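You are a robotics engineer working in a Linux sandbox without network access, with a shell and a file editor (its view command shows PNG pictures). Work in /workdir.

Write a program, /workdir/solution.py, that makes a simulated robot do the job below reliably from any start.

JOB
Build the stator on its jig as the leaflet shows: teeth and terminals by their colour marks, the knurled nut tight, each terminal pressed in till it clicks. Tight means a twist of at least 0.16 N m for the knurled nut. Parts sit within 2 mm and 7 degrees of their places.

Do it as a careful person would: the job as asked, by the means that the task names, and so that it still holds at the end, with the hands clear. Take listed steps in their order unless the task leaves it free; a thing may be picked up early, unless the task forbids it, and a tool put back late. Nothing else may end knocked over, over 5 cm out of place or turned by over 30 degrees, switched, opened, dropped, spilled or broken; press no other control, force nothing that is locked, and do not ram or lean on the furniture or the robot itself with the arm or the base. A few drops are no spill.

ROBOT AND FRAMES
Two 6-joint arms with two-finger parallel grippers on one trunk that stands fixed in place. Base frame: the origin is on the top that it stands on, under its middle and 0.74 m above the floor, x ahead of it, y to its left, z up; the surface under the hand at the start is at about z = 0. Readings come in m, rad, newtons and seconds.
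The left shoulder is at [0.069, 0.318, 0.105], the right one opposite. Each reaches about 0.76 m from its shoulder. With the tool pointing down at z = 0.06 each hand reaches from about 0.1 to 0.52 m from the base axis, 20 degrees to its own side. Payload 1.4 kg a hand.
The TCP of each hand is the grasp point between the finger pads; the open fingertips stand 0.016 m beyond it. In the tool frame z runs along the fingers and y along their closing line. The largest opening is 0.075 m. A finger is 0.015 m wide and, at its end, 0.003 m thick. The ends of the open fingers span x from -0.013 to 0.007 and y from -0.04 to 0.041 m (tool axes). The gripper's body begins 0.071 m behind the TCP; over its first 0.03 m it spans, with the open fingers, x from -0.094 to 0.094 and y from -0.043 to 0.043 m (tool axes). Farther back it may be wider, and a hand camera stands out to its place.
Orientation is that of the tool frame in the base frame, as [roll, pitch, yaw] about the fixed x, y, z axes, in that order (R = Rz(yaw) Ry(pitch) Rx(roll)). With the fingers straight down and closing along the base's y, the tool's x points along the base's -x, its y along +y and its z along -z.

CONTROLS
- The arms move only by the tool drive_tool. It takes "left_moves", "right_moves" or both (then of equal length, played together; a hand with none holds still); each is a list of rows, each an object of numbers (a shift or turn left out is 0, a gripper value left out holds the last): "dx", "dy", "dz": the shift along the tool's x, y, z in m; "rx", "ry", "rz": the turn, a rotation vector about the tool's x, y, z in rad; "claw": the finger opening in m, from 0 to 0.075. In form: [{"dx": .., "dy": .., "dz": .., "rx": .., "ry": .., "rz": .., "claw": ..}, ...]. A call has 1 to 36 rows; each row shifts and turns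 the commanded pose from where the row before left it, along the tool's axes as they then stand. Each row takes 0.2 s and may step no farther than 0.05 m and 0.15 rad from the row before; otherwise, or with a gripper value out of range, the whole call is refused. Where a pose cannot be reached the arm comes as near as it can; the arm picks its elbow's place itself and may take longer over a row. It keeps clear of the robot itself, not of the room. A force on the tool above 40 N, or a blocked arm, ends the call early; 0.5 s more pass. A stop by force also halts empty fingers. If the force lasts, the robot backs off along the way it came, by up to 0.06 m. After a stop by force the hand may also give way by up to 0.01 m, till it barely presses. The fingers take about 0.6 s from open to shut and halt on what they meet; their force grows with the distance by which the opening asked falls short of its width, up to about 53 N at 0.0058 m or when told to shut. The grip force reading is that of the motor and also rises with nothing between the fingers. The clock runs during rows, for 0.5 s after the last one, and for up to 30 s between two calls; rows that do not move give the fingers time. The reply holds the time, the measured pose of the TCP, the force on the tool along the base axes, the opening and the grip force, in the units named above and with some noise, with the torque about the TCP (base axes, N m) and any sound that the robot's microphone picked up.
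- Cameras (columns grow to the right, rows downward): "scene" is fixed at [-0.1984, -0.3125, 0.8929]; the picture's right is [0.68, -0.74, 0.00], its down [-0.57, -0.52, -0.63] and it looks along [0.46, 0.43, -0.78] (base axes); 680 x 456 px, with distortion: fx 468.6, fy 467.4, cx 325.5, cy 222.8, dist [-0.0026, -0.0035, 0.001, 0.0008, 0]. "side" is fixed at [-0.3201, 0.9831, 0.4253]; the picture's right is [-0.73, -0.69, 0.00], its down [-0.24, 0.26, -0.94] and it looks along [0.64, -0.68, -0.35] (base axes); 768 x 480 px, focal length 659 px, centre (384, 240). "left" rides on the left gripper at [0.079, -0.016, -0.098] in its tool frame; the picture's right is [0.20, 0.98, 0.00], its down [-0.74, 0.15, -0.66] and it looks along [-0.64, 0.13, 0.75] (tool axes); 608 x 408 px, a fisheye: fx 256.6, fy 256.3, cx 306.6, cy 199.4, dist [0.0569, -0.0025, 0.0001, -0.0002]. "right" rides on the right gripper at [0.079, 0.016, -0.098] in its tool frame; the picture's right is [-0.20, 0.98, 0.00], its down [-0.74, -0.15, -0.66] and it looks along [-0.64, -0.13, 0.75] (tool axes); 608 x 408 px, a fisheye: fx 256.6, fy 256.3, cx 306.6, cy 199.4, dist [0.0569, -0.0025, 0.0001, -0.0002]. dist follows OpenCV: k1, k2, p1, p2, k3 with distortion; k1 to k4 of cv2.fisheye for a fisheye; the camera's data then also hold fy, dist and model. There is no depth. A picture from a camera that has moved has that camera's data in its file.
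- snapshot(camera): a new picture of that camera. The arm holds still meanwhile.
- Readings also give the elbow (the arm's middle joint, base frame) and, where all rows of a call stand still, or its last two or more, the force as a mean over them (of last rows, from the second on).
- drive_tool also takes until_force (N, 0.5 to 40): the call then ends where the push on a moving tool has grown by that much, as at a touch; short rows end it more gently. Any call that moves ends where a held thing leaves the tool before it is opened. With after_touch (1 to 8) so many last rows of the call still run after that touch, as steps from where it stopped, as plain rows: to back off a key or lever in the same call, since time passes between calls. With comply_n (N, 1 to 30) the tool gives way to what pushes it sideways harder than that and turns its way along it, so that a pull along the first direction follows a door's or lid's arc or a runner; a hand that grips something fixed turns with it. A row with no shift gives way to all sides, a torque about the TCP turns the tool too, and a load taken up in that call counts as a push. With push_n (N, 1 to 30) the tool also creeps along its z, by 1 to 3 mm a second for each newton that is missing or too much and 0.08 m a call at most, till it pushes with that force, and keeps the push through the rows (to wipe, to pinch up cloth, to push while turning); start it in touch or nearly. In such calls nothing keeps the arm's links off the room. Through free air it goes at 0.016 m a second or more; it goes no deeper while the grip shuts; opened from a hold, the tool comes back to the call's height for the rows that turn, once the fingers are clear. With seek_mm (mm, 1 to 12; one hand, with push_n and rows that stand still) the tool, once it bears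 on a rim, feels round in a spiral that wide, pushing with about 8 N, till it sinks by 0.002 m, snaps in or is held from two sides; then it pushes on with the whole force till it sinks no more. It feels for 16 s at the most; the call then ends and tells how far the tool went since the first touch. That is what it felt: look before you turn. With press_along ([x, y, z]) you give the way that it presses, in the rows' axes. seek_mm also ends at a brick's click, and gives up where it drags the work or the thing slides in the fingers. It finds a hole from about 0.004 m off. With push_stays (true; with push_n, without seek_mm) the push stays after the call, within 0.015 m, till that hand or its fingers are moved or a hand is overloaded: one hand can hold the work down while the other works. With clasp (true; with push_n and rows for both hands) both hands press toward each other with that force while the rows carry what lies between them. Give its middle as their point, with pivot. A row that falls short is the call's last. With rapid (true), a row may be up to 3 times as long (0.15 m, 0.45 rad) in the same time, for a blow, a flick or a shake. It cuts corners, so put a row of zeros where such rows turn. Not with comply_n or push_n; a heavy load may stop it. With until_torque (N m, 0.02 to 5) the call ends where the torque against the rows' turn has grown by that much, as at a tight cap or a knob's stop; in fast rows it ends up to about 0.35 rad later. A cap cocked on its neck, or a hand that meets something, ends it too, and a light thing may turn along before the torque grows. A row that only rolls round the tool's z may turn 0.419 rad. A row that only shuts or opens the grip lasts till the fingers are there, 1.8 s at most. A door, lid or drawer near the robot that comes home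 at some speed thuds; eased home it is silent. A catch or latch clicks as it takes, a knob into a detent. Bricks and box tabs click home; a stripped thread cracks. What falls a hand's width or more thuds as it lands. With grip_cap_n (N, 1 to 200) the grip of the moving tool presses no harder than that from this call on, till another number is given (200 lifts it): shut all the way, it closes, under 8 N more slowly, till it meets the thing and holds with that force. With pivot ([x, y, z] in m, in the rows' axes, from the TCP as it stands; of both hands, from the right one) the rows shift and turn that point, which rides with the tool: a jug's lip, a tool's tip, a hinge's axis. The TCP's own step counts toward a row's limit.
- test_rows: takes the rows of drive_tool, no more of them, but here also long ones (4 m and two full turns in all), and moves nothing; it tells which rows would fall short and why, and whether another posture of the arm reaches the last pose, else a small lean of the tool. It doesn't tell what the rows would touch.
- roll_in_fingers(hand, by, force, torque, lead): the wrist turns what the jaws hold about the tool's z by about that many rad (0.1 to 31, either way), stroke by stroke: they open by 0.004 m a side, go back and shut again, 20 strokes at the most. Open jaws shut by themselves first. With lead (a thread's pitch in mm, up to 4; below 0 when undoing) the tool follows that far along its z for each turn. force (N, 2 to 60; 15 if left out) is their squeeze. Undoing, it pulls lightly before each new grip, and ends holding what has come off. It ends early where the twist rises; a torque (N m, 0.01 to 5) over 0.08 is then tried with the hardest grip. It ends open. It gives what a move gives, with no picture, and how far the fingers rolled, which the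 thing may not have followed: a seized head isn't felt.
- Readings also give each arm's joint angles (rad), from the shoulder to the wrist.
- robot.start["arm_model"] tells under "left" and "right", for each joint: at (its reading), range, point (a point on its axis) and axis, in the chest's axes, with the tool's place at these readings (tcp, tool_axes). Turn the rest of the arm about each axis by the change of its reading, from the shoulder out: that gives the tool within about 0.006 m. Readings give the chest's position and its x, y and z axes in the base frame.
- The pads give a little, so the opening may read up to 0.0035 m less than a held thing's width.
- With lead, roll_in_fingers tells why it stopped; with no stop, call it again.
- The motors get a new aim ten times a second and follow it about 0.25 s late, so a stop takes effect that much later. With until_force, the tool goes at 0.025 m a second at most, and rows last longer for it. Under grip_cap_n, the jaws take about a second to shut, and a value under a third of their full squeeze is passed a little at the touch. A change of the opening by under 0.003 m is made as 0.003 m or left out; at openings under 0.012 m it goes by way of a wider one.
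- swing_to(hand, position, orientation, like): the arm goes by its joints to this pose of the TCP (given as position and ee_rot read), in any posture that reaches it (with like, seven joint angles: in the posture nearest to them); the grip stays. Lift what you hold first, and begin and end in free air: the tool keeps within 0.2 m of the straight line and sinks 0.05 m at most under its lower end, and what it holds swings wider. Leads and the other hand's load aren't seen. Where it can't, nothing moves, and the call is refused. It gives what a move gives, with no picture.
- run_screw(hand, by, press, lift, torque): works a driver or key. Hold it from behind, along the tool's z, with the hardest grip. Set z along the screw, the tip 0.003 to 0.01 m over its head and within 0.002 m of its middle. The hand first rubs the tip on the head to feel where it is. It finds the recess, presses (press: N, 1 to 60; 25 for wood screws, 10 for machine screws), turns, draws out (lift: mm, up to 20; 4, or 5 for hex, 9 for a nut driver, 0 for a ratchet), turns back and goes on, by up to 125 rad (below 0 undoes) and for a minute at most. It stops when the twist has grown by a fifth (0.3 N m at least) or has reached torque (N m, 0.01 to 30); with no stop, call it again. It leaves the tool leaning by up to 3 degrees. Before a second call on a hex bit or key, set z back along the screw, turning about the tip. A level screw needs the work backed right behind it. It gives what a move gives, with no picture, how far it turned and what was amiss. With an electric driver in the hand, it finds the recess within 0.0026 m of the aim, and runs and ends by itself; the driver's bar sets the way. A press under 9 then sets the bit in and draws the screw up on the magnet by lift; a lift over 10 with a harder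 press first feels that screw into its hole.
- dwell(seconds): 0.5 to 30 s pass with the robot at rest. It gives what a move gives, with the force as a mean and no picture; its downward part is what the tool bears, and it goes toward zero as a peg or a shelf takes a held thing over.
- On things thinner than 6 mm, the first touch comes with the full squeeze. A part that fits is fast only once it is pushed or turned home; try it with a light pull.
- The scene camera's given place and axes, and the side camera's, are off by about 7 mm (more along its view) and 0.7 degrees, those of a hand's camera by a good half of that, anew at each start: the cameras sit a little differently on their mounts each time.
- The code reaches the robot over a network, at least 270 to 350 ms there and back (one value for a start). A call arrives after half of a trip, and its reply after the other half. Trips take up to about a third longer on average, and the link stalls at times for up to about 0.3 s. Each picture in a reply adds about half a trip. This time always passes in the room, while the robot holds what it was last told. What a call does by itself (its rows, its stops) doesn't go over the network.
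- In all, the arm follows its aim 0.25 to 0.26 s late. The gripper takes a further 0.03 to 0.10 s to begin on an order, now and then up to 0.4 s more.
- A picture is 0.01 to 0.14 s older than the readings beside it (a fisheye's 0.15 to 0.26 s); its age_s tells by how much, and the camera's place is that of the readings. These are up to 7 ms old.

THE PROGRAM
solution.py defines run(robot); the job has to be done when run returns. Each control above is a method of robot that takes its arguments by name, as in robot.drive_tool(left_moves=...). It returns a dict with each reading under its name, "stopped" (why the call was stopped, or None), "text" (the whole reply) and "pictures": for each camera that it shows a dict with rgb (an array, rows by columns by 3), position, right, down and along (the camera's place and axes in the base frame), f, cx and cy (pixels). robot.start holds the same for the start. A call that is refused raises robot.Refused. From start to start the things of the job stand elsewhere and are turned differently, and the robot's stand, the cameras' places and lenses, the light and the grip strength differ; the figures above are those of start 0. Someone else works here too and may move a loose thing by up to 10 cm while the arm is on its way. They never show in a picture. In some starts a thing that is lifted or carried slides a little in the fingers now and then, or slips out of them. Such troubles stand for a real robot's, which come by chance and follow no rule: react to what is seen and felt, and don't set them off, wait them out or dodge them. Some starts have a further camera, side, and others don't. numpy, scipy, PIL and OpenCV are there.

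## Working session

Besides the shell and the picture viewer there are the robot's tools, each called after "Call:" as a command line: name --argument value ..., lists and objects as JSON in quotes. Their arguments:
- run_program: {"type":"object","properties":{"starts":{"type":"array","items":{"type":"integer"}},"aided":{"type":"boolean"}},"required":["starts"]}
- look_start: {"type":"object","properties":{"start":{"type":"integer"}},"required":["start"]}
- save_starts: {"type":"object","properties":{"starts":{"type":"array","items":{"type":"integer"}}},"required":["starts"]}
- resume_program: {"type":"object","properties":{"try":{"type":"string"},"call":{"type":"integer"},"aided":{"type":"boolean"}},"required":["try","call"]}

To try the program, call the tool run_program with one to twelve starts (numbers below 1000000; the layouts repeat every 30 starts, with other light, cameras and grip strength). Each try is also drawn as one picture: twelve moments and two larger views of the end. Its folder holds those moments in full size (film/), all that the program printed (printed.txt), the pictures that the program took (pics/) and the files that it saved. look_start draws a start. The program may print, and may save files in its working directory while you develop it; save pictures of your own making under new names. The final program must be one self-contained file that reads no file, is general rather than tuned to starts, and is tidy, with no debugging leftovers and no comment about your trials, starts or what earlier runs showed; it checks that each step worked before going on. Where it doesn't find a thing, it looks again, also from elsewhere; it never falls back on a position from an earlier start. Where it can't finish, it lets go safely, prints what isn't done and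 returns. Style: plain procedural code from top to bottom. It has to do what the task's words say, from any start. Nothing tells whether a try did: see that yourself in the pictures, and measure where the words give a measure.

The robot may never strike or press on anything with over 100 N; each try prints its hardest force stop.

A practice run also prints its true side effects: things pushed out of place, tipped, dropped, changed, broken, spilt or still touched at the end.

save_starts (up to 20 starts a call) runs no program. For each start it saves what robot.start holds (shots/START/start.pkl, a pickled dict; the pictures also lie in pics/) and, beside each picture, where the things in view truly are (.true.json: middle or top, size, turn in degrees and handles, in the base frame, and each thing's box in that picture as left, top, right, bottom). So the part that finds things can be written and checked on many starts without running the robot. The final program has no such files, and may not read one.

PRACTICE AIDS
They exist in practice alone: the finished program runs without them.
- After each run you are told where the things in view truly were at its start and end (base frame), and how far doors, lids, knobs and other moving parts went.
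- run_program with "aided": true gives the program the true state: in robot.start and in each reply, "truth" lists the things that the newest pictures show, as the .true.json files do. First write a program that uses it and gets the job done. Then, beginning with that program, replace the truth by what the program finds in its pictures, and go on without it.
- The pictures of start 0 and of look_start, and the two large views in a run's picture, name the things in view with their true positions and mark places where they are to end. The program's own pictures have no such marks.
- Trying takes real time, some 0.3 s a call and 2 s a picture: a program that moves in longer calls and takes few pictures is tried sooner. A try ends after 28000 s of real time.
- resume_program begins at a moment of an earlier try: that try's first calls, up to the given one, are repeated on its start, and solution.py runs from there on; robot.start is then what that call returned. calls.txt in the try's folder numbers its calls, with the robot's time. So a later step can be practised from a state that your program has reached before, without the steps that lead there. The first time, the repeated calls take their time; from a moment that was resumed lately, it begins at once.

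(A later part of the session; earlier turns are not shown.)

```bash
cd /workdir && ls && ls src dev && cat build.sh && cat src/a_geometry.py src/b_models.py
```

```text
__pycache__
build.sh
dev
mont.py
mt.py
pics
runs
shots
solution.py
src
start0
t1.py
t10.py
t11.py
t12.py
t13.py
t14.py
t15.py
t16.py
t17.py
t18.py
t19.py
t2.py
t20.py
t3.py
t4.py
t5.py
t6.py
t7.py
t8.py
t9.py
v
dev:
base.py
cam.py
dots.py
e1.py
e2.py
e3.py
e4.py
e5.py
e6.py
fake.py
fit.py
k.py
lib.py
parts.py
spy.py
tools.py

src:
a_geometry.py
b_models.py
c_vision.py
d_calibration.py
f_motion.py
g_survey.py
#!/bin/bash
cd /workdir; cat src/[a-y]_*.py "$@" > solution.py; python3 -m py_compile solution.py && wc -l solution.py
import cv2
import numpy as np
from scipy.optimize import least_squares
from scipy.spatial import ConvexHull
from scipy.spatial.transform import Rotation

inv, norm = np.linalg.inv, np.linalg.norm
MM = 0.001


# ---------------------------------------------------------------- poses (4 x 4, may be stacked)

def turn(axis, angle):
    c, s = np.cos(angle), np.sin(angle)
    T = np.zeros(np.shape(angle) + (4, 4)) + np.eye(4)
    i, j = (axis + 1) % 3, (axis + 2) % 3
    T[..., i, i], T[..., i, j], T[..., j, i], T[..., j, j] = c, -s, s, c
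    return T


def rx(angle):
    return turn(0, angle)


def ry(angle):
    return turn(1, angle)


def rz(angle):
    return turn(2, angle)


def shift(x=0.0, y=0.0, z=0.0):
    p = np.stack(np.broadcast_arrays(x, y, z), -1)
    T = np.zeros(p.shape[:-1] + (4, 4)) + np.eye(4)
    T[..., :3, 3] = p
    return T


def twist(v):
    """The pose for a shift and a rotation vector."""
    T = shift(*v[:3])
    T[:3, :3] = Rotation.from_rotvec(np.array(v[3:6])).as_matrix()
    return T


def untwist(T):
    return np.concatenate([T[..., :3, 3], Rotation.from_matrix(T[..., :3, :3]).as_rotvec()], -1)


def apply(T, points):
    return points @ np.swapaxes(T[..., :3, :3], -1, -2) + (T[..., None, :3, 3] if T.ndim > 2 else T[:3, 3])


def unit(v):
    return v / (norm(v, axis=-1, keepdims=True) + 1e-12)


def grid(*axes):
    return np.stack(np.meshgrid(*axes, indexing='ij'), -1).reshape(-1, len(axes))


def compose(A, B):
    """Every pose of A times every pose of B."""
    return (A.reshape(-1, 1, 4, 4) @ B.reshape(1, -1, 4, 4)).reshape(-1, 4, 4)


def around(count):
    return np.arange(count) * 2 * np.pi / count


DOWN = ry(np.pi)


# ---------------------------------------------------------------- the arms

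SIDE = {'left': 1.0, 'right': -1.0}
LOW = np.array([-2.583, -1.536, 0.035, -1.536, 0.035, -2.059])
HIGH = np.array([3.019, 2.059, 3.054, 1.536, 3.107, 2.059])
WRIST_TO_TCP = shift(0.044, 0, 0.1662)


def foot(hand):
    return shift(0.06, 0.3 * SIDE[hand])


def links(hand, q):
    """The frames of shoulder, elbow, wrist pitch, wrist centre and tool."""
    s, q = SIDE[hand], np.moveaxis(q, -1, 0)
    shoulder = foot(hand) @ rz(-s * q[0]) @ shift(0.02, 0, 0.105) @ ry(q[1])
    elbow = shoulder @ shift(z=0.264) @ ry(q[2] - np.pi / 2)
    pitch = elbow @ shift(0.245, 0, 0.06) @ ry(q[3] - np.pi / 2)
    wrist = pitch @ shift(z=-0.074) @ rx(s * (q[4] - np.pi / 2))
    return shoulder, elbow, pitch, wrist, wrist @ rz(s * q[5]) @ DOWN @ WRIST_TO_TCP


def forward(hand, q):
    return links(hand, q)[-1]


def inverse(hand, T):
    """The joint angles for a tool pose; NaN where it is too far."""
    s = SIDE[hand]
    wrist = inv(foot(hand) @ shift(z=0.105)) @ T @ inv(WRIST_TO_TCP)
    x, y, z = np.moveaxis(wrist[..., :3, 3], -1, 0)
    heading = np.arctan2(y, x)
    M = rz(-heading) @ wrist @ DOWN
    pitch = np.arctan2(M[..., 0, 2], M[..., 2, 2])
    r, z = np.hypot(x, y) - 0.02 + 0.074 * np.sin(pitch), z + 0.074 * np.cos(pitch)
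    a, b, d = 0.264, np.hypot(0.245, 0.06), np.hypot(r, z)
    with np.errstate(invalid='ignore'):
        q2 = np.arctan2(r, z) - np.arccos((a * a + d * d - b * b) / (2 * a * d))
        q3 = np.arccos((d * d - a * a - b * b) / (2 * a * b)) + np.arctan2(0.06, 0.245)
    q5 = np.pi / 2 - s * np.arcsin(np.clip(M[..., 1, 2], -1, 1))
    q6 = s * np.arctan2(M[..., 1, 0], M[..., 1, 1])
    return np.stack([-s * heading, q2, q3, pitch + np.pi - q2 - q3, q5, q6], -1)


def slack(q):
    """How far the nearest joint is from its limit; below 0 out of reach."""
    return np.nan_to_num(np.minimum(q - LOW, HIGH - q).min(-1), nan=-1.0)


# ---------------------------------------------------------------- shapes of the things (in mm)

RED, YELLOW, BLUE, COPPER, BRASS, GREEN, STEEL, DARK, METAL, BACKGROUND = range(10)
COLOUR_NAMES = ('red', 'yellow', 'blue')
TINT = np.array([[170, 42, 38], [195, 155, 35], [38, 78, 165], [115, 58, 28], [135, 95, 35],
                 [30, 100, 52], [90, 90, 90], [42, 42, 42], [125, 125, 125], [140, 140, 140]], float)


def box(x0, x1, half_y, z0, z1):
    return grid([x0, x1], [-half_y, half_y], [z0, z1])


def lathe(profile, x=0.0, y=0.0, sides=40):
    """The corners of a round body from (radius, height) pairs."""
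    return np.array([[x + r * np.cos(a), y + r * np.sin(a), z] for r, z in profile for a in around(sides) + np.pi / sides])


def rod(radius, z0, z1, x=0.0, y=0.0, sides=32):
    return lathe([(radius, z0), (radius, z1)], x, y, sides)


def ring(profile, sides):
    corners = lathe(profile, sides=sides).reshape(len(profile), sides, 3)
    return [np.r_[corners[:, i - 1], corners[:, i]] for i in range(sides)]


def shape(solids, step=1.5 * MM):
    """Convex solids (corners, material) as planes, with sample points on their edges and faces."""
    planes, edges, owner, skin = [], [], [], []
    rng = np.random.default_rng(0)
    for index, (corners, material) in enumerate(solids):
        hull = ConvexHull(np.array(corners, float) * MM)
        normals = hull.equations[:, :3]
        planes.append(np.unique(hull.equations.round(6), axis=0))
        for k, simplex in enumerate(hull.simplices):
            for j, other in enumerate(hull.neighbors[k]):
                if other > k and normals[k] @ normals[other] < 0.99999:
                    a, b = hull.points[np.delete(simplex, j)]
                    count = max(1, int(norm(b - a) / step + 0.5))
                    edges += [(a + (b - a) * (i + 0.5) / count, (b - a) / count, normals[k], normals[other]) for i in range(count)]
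                    owner += [index] * count
            a, b, c = hull.points[simplex]
            count = int(norm(np.cross(b - a, c - a)) / 2 / (2.5 * step) ** 2 + rng.random())
            skin += [(*(w @ hull.points[simplex]), *normals[k], material) for w in rng.dirichlet([1, 1, 1], count)]
    most = max(map(len, planes))
    skin = np.array(skin)
    return dict(planes=np.array([np.resize(p, (most, 4)) for p in planes]), edges=np.array(edges), owner=np.array(owner),
                material=np.array([m for _, m in solids] + [BACKGROUND]), corners=[np.array(c, float) * MM for c, _ in solids],
                skin=skin[:, :3], normals=skin[:, 3:6], paint=skin[:, 6].astype(int), patch=(2.5 * step) ** 2)


def first_hit(model, eye, rays):
    """Which solid each ray meets first (-1: none), and after how many ray lengths."""
    planes = model['planes']
    slope = (rays @ planes[..., :3].reshape(-1, 3).T).reshape(len(rays), *planes.shape[:2])
    t = -(planes[..., 3] + planes[..., :3] @ eye) / np.where(np.abs(slope) < 1e-12, 1e-12, slope)
    enter, leave = np.where(slope < 0, t, 0).max(2), np.where(slope >= 0, t, np.inf).min(2)
    enter = np.where(enter < leave, enter, np.inf)
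    return np.where(np.isfinite(enter.min(1)), enter.argmin(1), -1), enter.min(1)
```

```bash
cd /workdir && cat src/c_vision.py src/d_calibration.py
```

```text
# ---------------------------------------------------------------- pictures

LENS = {}
ERROR = {hand: np.zeros(17) for hand in SIDE}    # joint offsets, camera mount, shift and lean of the arm's foot
WHITE = {hand: np.ones(3, np.float32) for hand in SIDE}


def project(X):
    r = np.hypot(X[..., 0], X[..., 1]) + 1e-12
    angle = np.arctan2(r, X[..., 2])
    k, a2 = LENS['dist'], angle * angle
    scale = angle * (1 + a2 * (k[0] + a2 * (k[1] + a2 * (k[2] + a2 * k[3])))) / r
    return np.stack([LENS['f'] * X[..., 0] * scale + LENS['cx'], LENS['fy'] * X[..., 1] * scale + LENS['cy']], -1)


def unproject(uv):
    x, y = (uv[..., 0] - LENS['cx']) / LENS['f'], (uv[..., 1] - LENS['cy']) / LENS['fy']
    k, bent = LENS['dist'], np.hypot(x, y) + 1e-12
    angle = bent
    for _ in range(8):
        a2 = angle * angle
        angle = bent / (1 + a2 * (k[0] + a2 * (k[1] + a2 * (k[2] + a2 * k[3]))))
    return np.stack([x / bent * np.sin(angle), y / bent * np.sin(angle), np.cos(angle)], -1)


def mount(hand, error=None):
    """The hand camera in the tool frame."""
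    s = SIDE[hand]
    T = shift(0.0787, -0.0162 * s, -0.0979)
    axes = np.array([[0.2027 * s, 0.9792, 0], [-0.739, 0.153 * s, -0.656], [-0.6425, 0.133 * s, 0.7545]])
    T[:3, :3] = Rotation.from_matrix(axes.T).as_matrix()
    return T @ twist((ERROR[hand] if error is None else error)[6:12])


def foot_error(hand, error):
    return foot(hand) @ twist([*error[12:17], 0]) @ inv(foot(hand))


def tool_pose(hand, q, error=None):
    """Where the tool truly is at these joint readings."""
    error = ERROR[hand] if error is None else error
    return foot_error(hand, error) @ forward(hand, q + error[:6])


def joints_for(hand, T):
    """The joint readings at which the tool truly has this pose."""
    return inverse(hand, inv(foot_error(hand, ERROR[hand])) @ T) - ERROR[hand][:6]


def pixels(view, points):
    return project(apply(inv(view['camera']), points))


def sample(image, uv, how=cv2.INTER_LINEAR):
    flat = np.resize(uv.reshape(-1, 2).astype(np.float32), (uv.size // 2048 + 1, 1024, 2))
    values = cv2.remap(image, flat, None, how, borderMode=cv2.BORDER_CONSTANT)
    return values.reshape(-1, *image.shape[2:])[:uv.size // 2].reshape(uv.shape[:-1] + image.shape[2:])


# ---------------------------------------------------------------- fitting a shape to the edges in pictures

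def edge_channels():
    """For each pair of materials, the colour direction in which their border shows; zero where only brightness tells."""
    chroma = TINT - TINT.mean(1, keepdims=True)
    W = chroma[:, None] - chroma[None]
    off_copper = unit(np.cross([1, 1, 1], TINT[COPPER]))
    for a in (RED, YELLOW):
        for b in (COPPER, BRASS):
            W[a, b] = off_copper * np.sign(off_copper @ W[a, b])
            W[b, a] = -W[a, b]
    W[YELLOW, BRASS], W[BRASS, YELLOW] = TINT[YELLOW] - TINT[BRASS], TINT[BRASS] - TINT[YELLOW]
    W[DARK, METAL], W[DARK, BACKGROUND], W[METAL, DARK] = -1, -1, 1
    return unit(W)


CHANNEL = edge_channels()
PIXEL_STEP = 0.25


def outline(model, eye):
    """The visible borders of a shape: points, outward directions, lengths and the materials on both sides."""
    points, along, left, right = model['edges'].transpose(1, 0, 2)
    rays = points - eye
    rim = ((rays * left).sum(1) < 0) != ((rays * right).sum(1) < 0)
    points, along, rays = points[rim], along[rim], rays[rim]
    out = np.cross(along, unit(rays))
    length = norm(out, axis=1)
    out = unit(out) * np.sign((out * (left + right)[rim]).sum(1))[:, None]
    nudge = out * norm(rays, axis=1)[:, None]
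    inside, outside = first_hit(model, eye, rays - 0.0002 * nudge)[0], first_hit(model, eye, rays + 0.0016 * nudge)[0]
    inner, outer = model['material'][inside], model['material'][outside]
    keep = (inside == model['owner'][rim]) & (inner != outer)
    return points[keep], out[keep], length[keep], inner[keep], outer[keep]


def edge_profiles(model, pose, view, spread, pivot, others):
    """Edge strength across each visible border, and how the border moves with a change of pose about the pivot."""
    to_camera = inv(view['camera']) @ pose
    points, out, length, inner, outer = outline(model, inv(to_camera)[:3, 3])
    X = apply(to_camera, points)
    uv = project(X)
    seen = sample(view['open'], uv) > 0.99
    for other, place in others:
        T = inv(place) @ view['camera']
        seen[seen] = first_hit(other, T[:3, 3], (X[seen] + 0.5 * MM * out[seen] @ to_camera[:3, :3].T) @ T[:3, :3].T)[1] > 0.995
    if seen.sum() < 8:
        return None
    X, uv, out, length = X[seen], uv[seen], out[seen] @ to_camera[:3, :3].T, length[seen]
    across = unit(project(X + 1e-4 * out) - uv)
    pull = np.stack([((project(X + 1e-5 * e) - uv) * across).sum(1) / 1e-5 for e in np.eye(3)], 1)
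    frame = inv(view['camera']) @ pivot
    pull, arm = pull @ frame[:3, :3], (X - frame[:3, 3]) @ frame[:3, :3]
    J = np.c_[pull, np.cross(arm, pull)]
    reach = np.ceil(np.clip(2.5 * norm(J * spread, axis=1).max(), 3, 40))
    offsets = np.arange(-reach - 1, reach + 1.01, PIXEL_STEP)
    colour = sample(view['image'], uv[:, None] + offsets[:, None] * across[:, None], cv2.INTER_CUBIC)
    change, channel = colour[:, :-8] - colour[:, 8:], CHANNEL[inner[seen], outer[seen]]
    strength = np.where(channel.any(1)[:, None], np.maximum(np.einsum('nsk,nk->ns', change, channel), 0), np.abs(change.mean(2)))
    weight = np.minimum(length * LENS['f'] / norm(X, axis=1), 4.0)
    return dict(J=J, strength=strength, offsets=offsets[4:-4], weight=weight, uv=uv, across=across)


def coarse_step(profiles, spread, room):
    """The change of pose that lays the borders on the strongest edges, by a narrowing random search."""
    rng = np.random.default_rng(0)
    best, size = np.zeros((1, 6)), 1.2
    for blur in (1.5, 1.0, 0.6, 0.4):
        tries = np.r_[best, best[rng.integers(len(best), size=500)] + size * rng.standard_normal((500, 6))]
        score = -0.004 * ((tries + room) ** 2).sum(1) * sum(p['weight'].sum() for p in profiles)
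        for p in profiles:
            soft = cv2.GaussianBlur(np.tanh(p['strength'] / 25).astype(np.float32), (25, 1), blur / PIXEL_STEP)
            every = slice(None, None, 1 + len(soft) * len(profiles) // 500)
            index = np.clip(((tries * spread) @ p['J'][every].T - p['offsets'][0]) / PIXEL_STEP + 0.5, 0, soft.shape[1] - 1)
            score += soft[every][np.arange(index.shape[1]), index.astype(int)] @ p['weight'][every] * every.step
        best, size = tries[np.argsort(-score)[:12]], size * 0.4
    return best[0] * spread


def nearest_edges(p, width):
    """For each border point, the offset of the best edge near it and the trust in that edge."""
    strength, rows = p['strength'], np.arange(len(p['J']))
    peak = (strength[:, 1:-1] >= strength[:, :-2]) & (strength[:, 1:-1] > strength[:, 2:])
    i = (strength[:, 1:-1] * peak * np.exp(-0.5 * (p['offsets'][1:-1] / width) ** 2)).argmax(1) + 1
    a, b, c = strength[rows, i - 1], strength[rows, i], strength[rows, i + 1]
    offset = p['offsets'][i] + PIXEL_STEP * np.clip(0.5 * (a - c) / np.minimum(a - 2 * b + c, -1e-6), -1, 1)
    return offset, np.clip((b * peak[rows, i - 1] - 4) / 16, 0, 1) / (1 + (offset / (0.6 * width)) ** 2)


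def fit(model, pose, views, spread, pivot=None, others=(), search=2):
    """Fit a pose to the pictures. spread: how unsure it is along and about the pivot's axes.
    Gives the pose and the share of its borders that lie on an edge."""
    pivot = shift(*apply(pose, model['skin']).mean(0)) if pivot is None else pivot
    spread, total, support = np.array(spread, float) + 1e-7, np.zeros(6), 0.0
    for width in [0] * search + [1.2, 0.8]:
        now = twist(total)
        place = pivot @ now @ inv(pivot) @ pose
        unsure = spread * (0.4 if total.any() else 1.0) if width == 0 else 0 * spread
        profiles = [p for p in (edge_profiles(model, place, v, unsure, pivot @ shift(*total[:3]), others) for v in views) if p]
        if not profiles:
            return pose, 0.0
        if width == 0:
            total = total + coarse_step(profiles, unsure, total / spread)
            continue
        step = np.zeros(6)
        found = [nearest_edges(p, width) for p in profiles]
        for _ in range(3):
            H, g = np.diag(1 / spread ** 2), -total / spread ** 2
            for p, (offset, trust) in zip(profiles, found):
                w = trust * p['weight'] / (1 + ((offset - p['J'] @ step) / width) ** 2)
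                A = np.c_[p['J'], p['across']]
                N, b = A.T @ (A * w[:, None]), A.T @ (w * offset)
                slip = inv(N[6:, 6:] + np.eye(2) * (1e9 if len(profiles) == 1 else 1.0))
                H, g = H + N[:6, :6] - N[:6, 6:] @ slip @ N[6:, :6], g + b[:6] - N[:6, 6:] @ slip @ b[6:]
            step = np.linalg.solve(H, g)
        total = total + step
        support = sum(t @ p['weight'] for p, (_, t) in zip(profiles, found)) / sum(p['weight'].sum() for p in profiles)
    return pivot @ twist(total) @ inv(pivot) @ pose, support


# ---------------------------------------------------------------- the jig, and the arms' errors measured on it

JIG_TOP = 0.024
POCKET_ANGLES = np.radians(15 + 30 * np.arange(12))
MARK_COLOURS = np.array([YELLOW, BLUE, BLUE, RED, RED, YELLOW] * 2)
MARKS = 0.065 * np.c_[np.cos(POCKET_ANGLES), np.sin(POCKET_ANGLES), np.zeros(12)] + [0, 0, JIG_TOP]
TIP = [(6.7, 0, 15.7), (6.7, 2.8, 15.7), (-4.1, 0, 15.7), (-4.1, 2.8, 15.7), (-31.4, 0, -14), (-31.4, 2.8, -14), (7, 0, -14), (7, 7.8, -14)]
ROOT = [(8, 0, -14), (8, 8, -14), (-32, 0, -14), (-32, 4, -14), (8, 0, -62), (8, 24, -48), (8, 24, -62), (-75, 0, -55), (-75, 20, -55)]


def fingers(opening, parts=(TIP, ROOT)):
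    return [(np.array(part) * [1, s, 1] + [0, s * opening / MM / 2, 0], DARK) for part in parts for s in (1, -1)]


def open_pixels(hand, opening):
    """1 where the camera looks past its own gripper."""
    mask = np.zeros((408, 608), np.uint8)
    cv2.circle(mask, (round(LENS['cx']), round(LENS['cy'])), 296, 1, -1)
    mask[:2], mask[:, :2], mask[:, -2:], mask[292:] = 0, 0, 0, 0
    for corners, _ in fingers(opening):
        points = np.concatenate([corners + (np.roll(corners, k, 0) - corners) * share for k in range(1, 5) for share in (0, 0.5)])
        cv2.fillConvexPoly(mask, cv2.convexHull(project(apply(inv(mount(hand)), points * MM)).round().astype(np.int32)), 0)
    return cv2.erode(mask, np.ones((5, 5), np.uint8)).astype(np.float32)


def develop(view):
    """Bring a picture up to date with the calibration: true camera pose, colour balance, mask."""
    view['tool'] = tool_pose(view['hand'], view['joints'])
    view['camera'] = view['tool'] @ mount(view['hand'])
    view['image'] = view['rgb'].astype(np.float32) * WHITE[view['hand']]
    view['open'] = open_pixels(view['hand'], view['opening'])
    return view


def make_view(hand, picture, opening):
    LENS.update({key: picture[key] for key in ('f', 'fy', 'cx', 'cy', 'dist')})
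    camera = shift(*picture['position'])
    camera[:3, :3] = Rotation.from_matrix(np.array([picture['right'], picture['down'], picture['along']]).T).as_matrix()
    joints = inverse(hand, camera @ inv(mount(hand, np.zeros(17))))
    return develop(dict(hand=hand, rgb=picture['rgb'], joints=joints, opening=opening))


def on_plane(view, uv, z):
    eye, rays = view['camera'][:3, 3], unproject(uv) @ view['camera'][:3, :3].T
    return eye + rays * ((z - eye[2]) / np.minimum(rays[..., 2], -1e-3))[..., None]


def colour_spots(image):
    """Small round spots of red, yellow or blue: colour, column, row."""
    r, g, b = np.moveaxis(image, -1, 0) / (image.max(-1) + 15)
    spots = []
    for colour, level in enumerate((r - np.maximum(g, b) - abs(g - b), np.minimum(r, g) - b - abs(r - g) / 2, (b - r) / 2)):
        _, labels, stats, _ = cv2.connectedComponentsWithStats((level > 0.14).astype(np.uint8))
        for label, (x, y, w, h, area) in enumerate(stats):
            if 6 < area < 700 and area > 0.5 * w * h and 1 < x < 606 - w and 1 < y < 406 - h:
                rows, columns = np.mgrid[y - 2:y + h + 2, x - 2:x + w + 2]
                patch = level[rows, columns]
                weight = np.clip(1.6 * patch / np.percentile(patch[labels[rows, columns] == label], 80) - 0.3, 0, 1)
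                spots.append((colour, np.average(columns, weights=weight), np.average(rows, weights=weight)))
    return np.array(spots).reshape(-1, 3)


def find_marks(view):
    """The jig's ring of colour marks in a picture: the jig's pose to the camera, which marks show, and where."""
    spots = colour_spots(view['image'])
    points = on_plane(view, spots[:, 1:], JIG_TOP)
    pairs = (spots[:, :1] == MARK_COLOURS) & (norm(points - view['camera'][:3, 3], axis=1) < 0.7)[:, None]
    if pairs.sum() < 8:
        return None
    guesses = []
    for heading in np.radians([0, -15, 15, -30, 30]):
        middles = (points[:, None] - apply(rz(heading), MARKS))[pairs]
        votes = np.exp(-((middles[:, None] - middles) ** 2).sum(-1) / 0.009 ** 2).sum(1)
        guesses += [(v - abs(heading), shift(*m) @ rz(heading)) for v, m in zip(votes, middles)]
    for _, guess in sorted(guesses, key=lambda g: -g[0])[:12:3]:
        jig = inv(view['camera']) @ guess
        scale = LENS['f'] / norm(jig[:3, 3])
        for tolerance in (0.013 * scale, 0.007 * scale, 2.0, 0.7):
            gaps = norm(project(apply(jig, MARKS))[:, None] - spots[:, 1:], axis=2) + 1e3 * (MARK_COLOURS[:, None] != spots[:, 0])
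            shown, uv = gaps.min(1) < tolerance, spots[gaps.argmin(1), 1:]
            if shown.sum() < (5 if tolerance > 2 else 8):
                break
            step = least_squares(lambda x: np.r_[(project(apply(jig @ twist(x), MARKS)) - uv)[shown].ravel(), x[3:] * tolerance],
                                 np.zeros(6), loss='soft_l1', f_scale=0.1 * tolerance)
            jig = jig @ twist(step.x)
        else:
            if (view['camera'] @ jig)[2, 2] > 0.98 and np.std(step.fun) < 0.16:
                return dict(jig=jig, shown=shown, uv=uv)
    return None


def measure_fingertips(hand, views):
    """Where the tool frame lies to the camera, from the outline of the open fingers."""
    camera = mount(hand, np.zeros(17))
    rows, columns = np.mgrid[:408, :608]
    tips = (unproject(np.dstack([columns, rows])) @ camera[:3, :3].T @ [0.090, 0, 0.072] > 0).astype(np.float32)
    backlit = np.sort([v['image'] for v in views], axis=0)[-2]
    view = dict(camera=camera, image=backlit, open=tips)
    pose, support = fit(shape(fingers(views[0]['opening'], [TIP])), np.eye(4), [view], [0.003, 0.003, 0.006, 0.005, 0.005, 0.008], camera)
    return inv(camera) @ pose, support


def calibrate(views, tools):
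    """Find both arms' errors and the jig's pose from the pictures of its marks."""
    seen = {hand: [v for v in views if v['hand'] == hand and v.get('marks')] for hand in SIDE}
    firmness = np.r_[[10, 15, 20, 6, 8, 8], [60] * 3, [50] * 3, [60] * 3, [30, 20]]
    pads = np.array([[0, 0.0375, 0.01], [0, -0.0375, 0.01]])

    def misfit(x):
        jig, parts = shift(x[0], x[1]) @ rz(x[2]), []
        for hand, error in zip(SIDE, x[3:].reshape(2, -1)):
            parts += [error * firmness, 3000 * (apply(inv(mount(hand, error)), pads) - apply(tools[hand], pads))]
            if seen[hand]:
                cameras = tool_pose(hand, np.array([v['joints'] for v in seen[hand]]), error) @ mount(hand, error)
                gaps = project(apply(inv(cameras) @ jig, MARKS)) - [v['marks']['uv'] for v in seen[hand]]
                parts.append(gaps[np.array([v['marks']['shown'] for v in seen[hand]])])
        return np.concatenate([p.ravel() for p in parts])

    guesses = np.array([v['camera'] @ v['marks']['jig'] for hand in SIDE for v in seen[hand]])
    first = np.r_[np.median(guesses[:, :2, 3], axis=0), np.median(np.arctan2(guesses[:, 1, 0], guesses[:, 0, 0])), np.zeros(34)]
    result = least_squares(misfit, first, loss='soft_l1', max_nfev=25)
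    ERROR.update(zip(SIDE, result.x[3:].reshape(2, -1)))
    return shift(*result.x[:2]) @ rz(result.x[2]), float(np.sqrt(np.mean(result.fun ** 2)))


def balance_colours(views, jig):
    """Scale each camera's colours so that the table comes out a neutral grey."""
    table = apply(jig, grid(np.linspace(-0.15, 0.18, 20), np.linspace(-0.5, 0.5, 50), [0.0]))
    for hand in SIDE:
        shades = []
        for view in views:
            if view['hand'] == hand:
                uv = pixels(view, table)
                shades.append(sample(view['rgb'], uv)[sample(view['open'], uv) > 0.99])
        WHITE[hand] = (140 / np.median(np.concatenate(shades), axis=0)).astype(np.float32)
```

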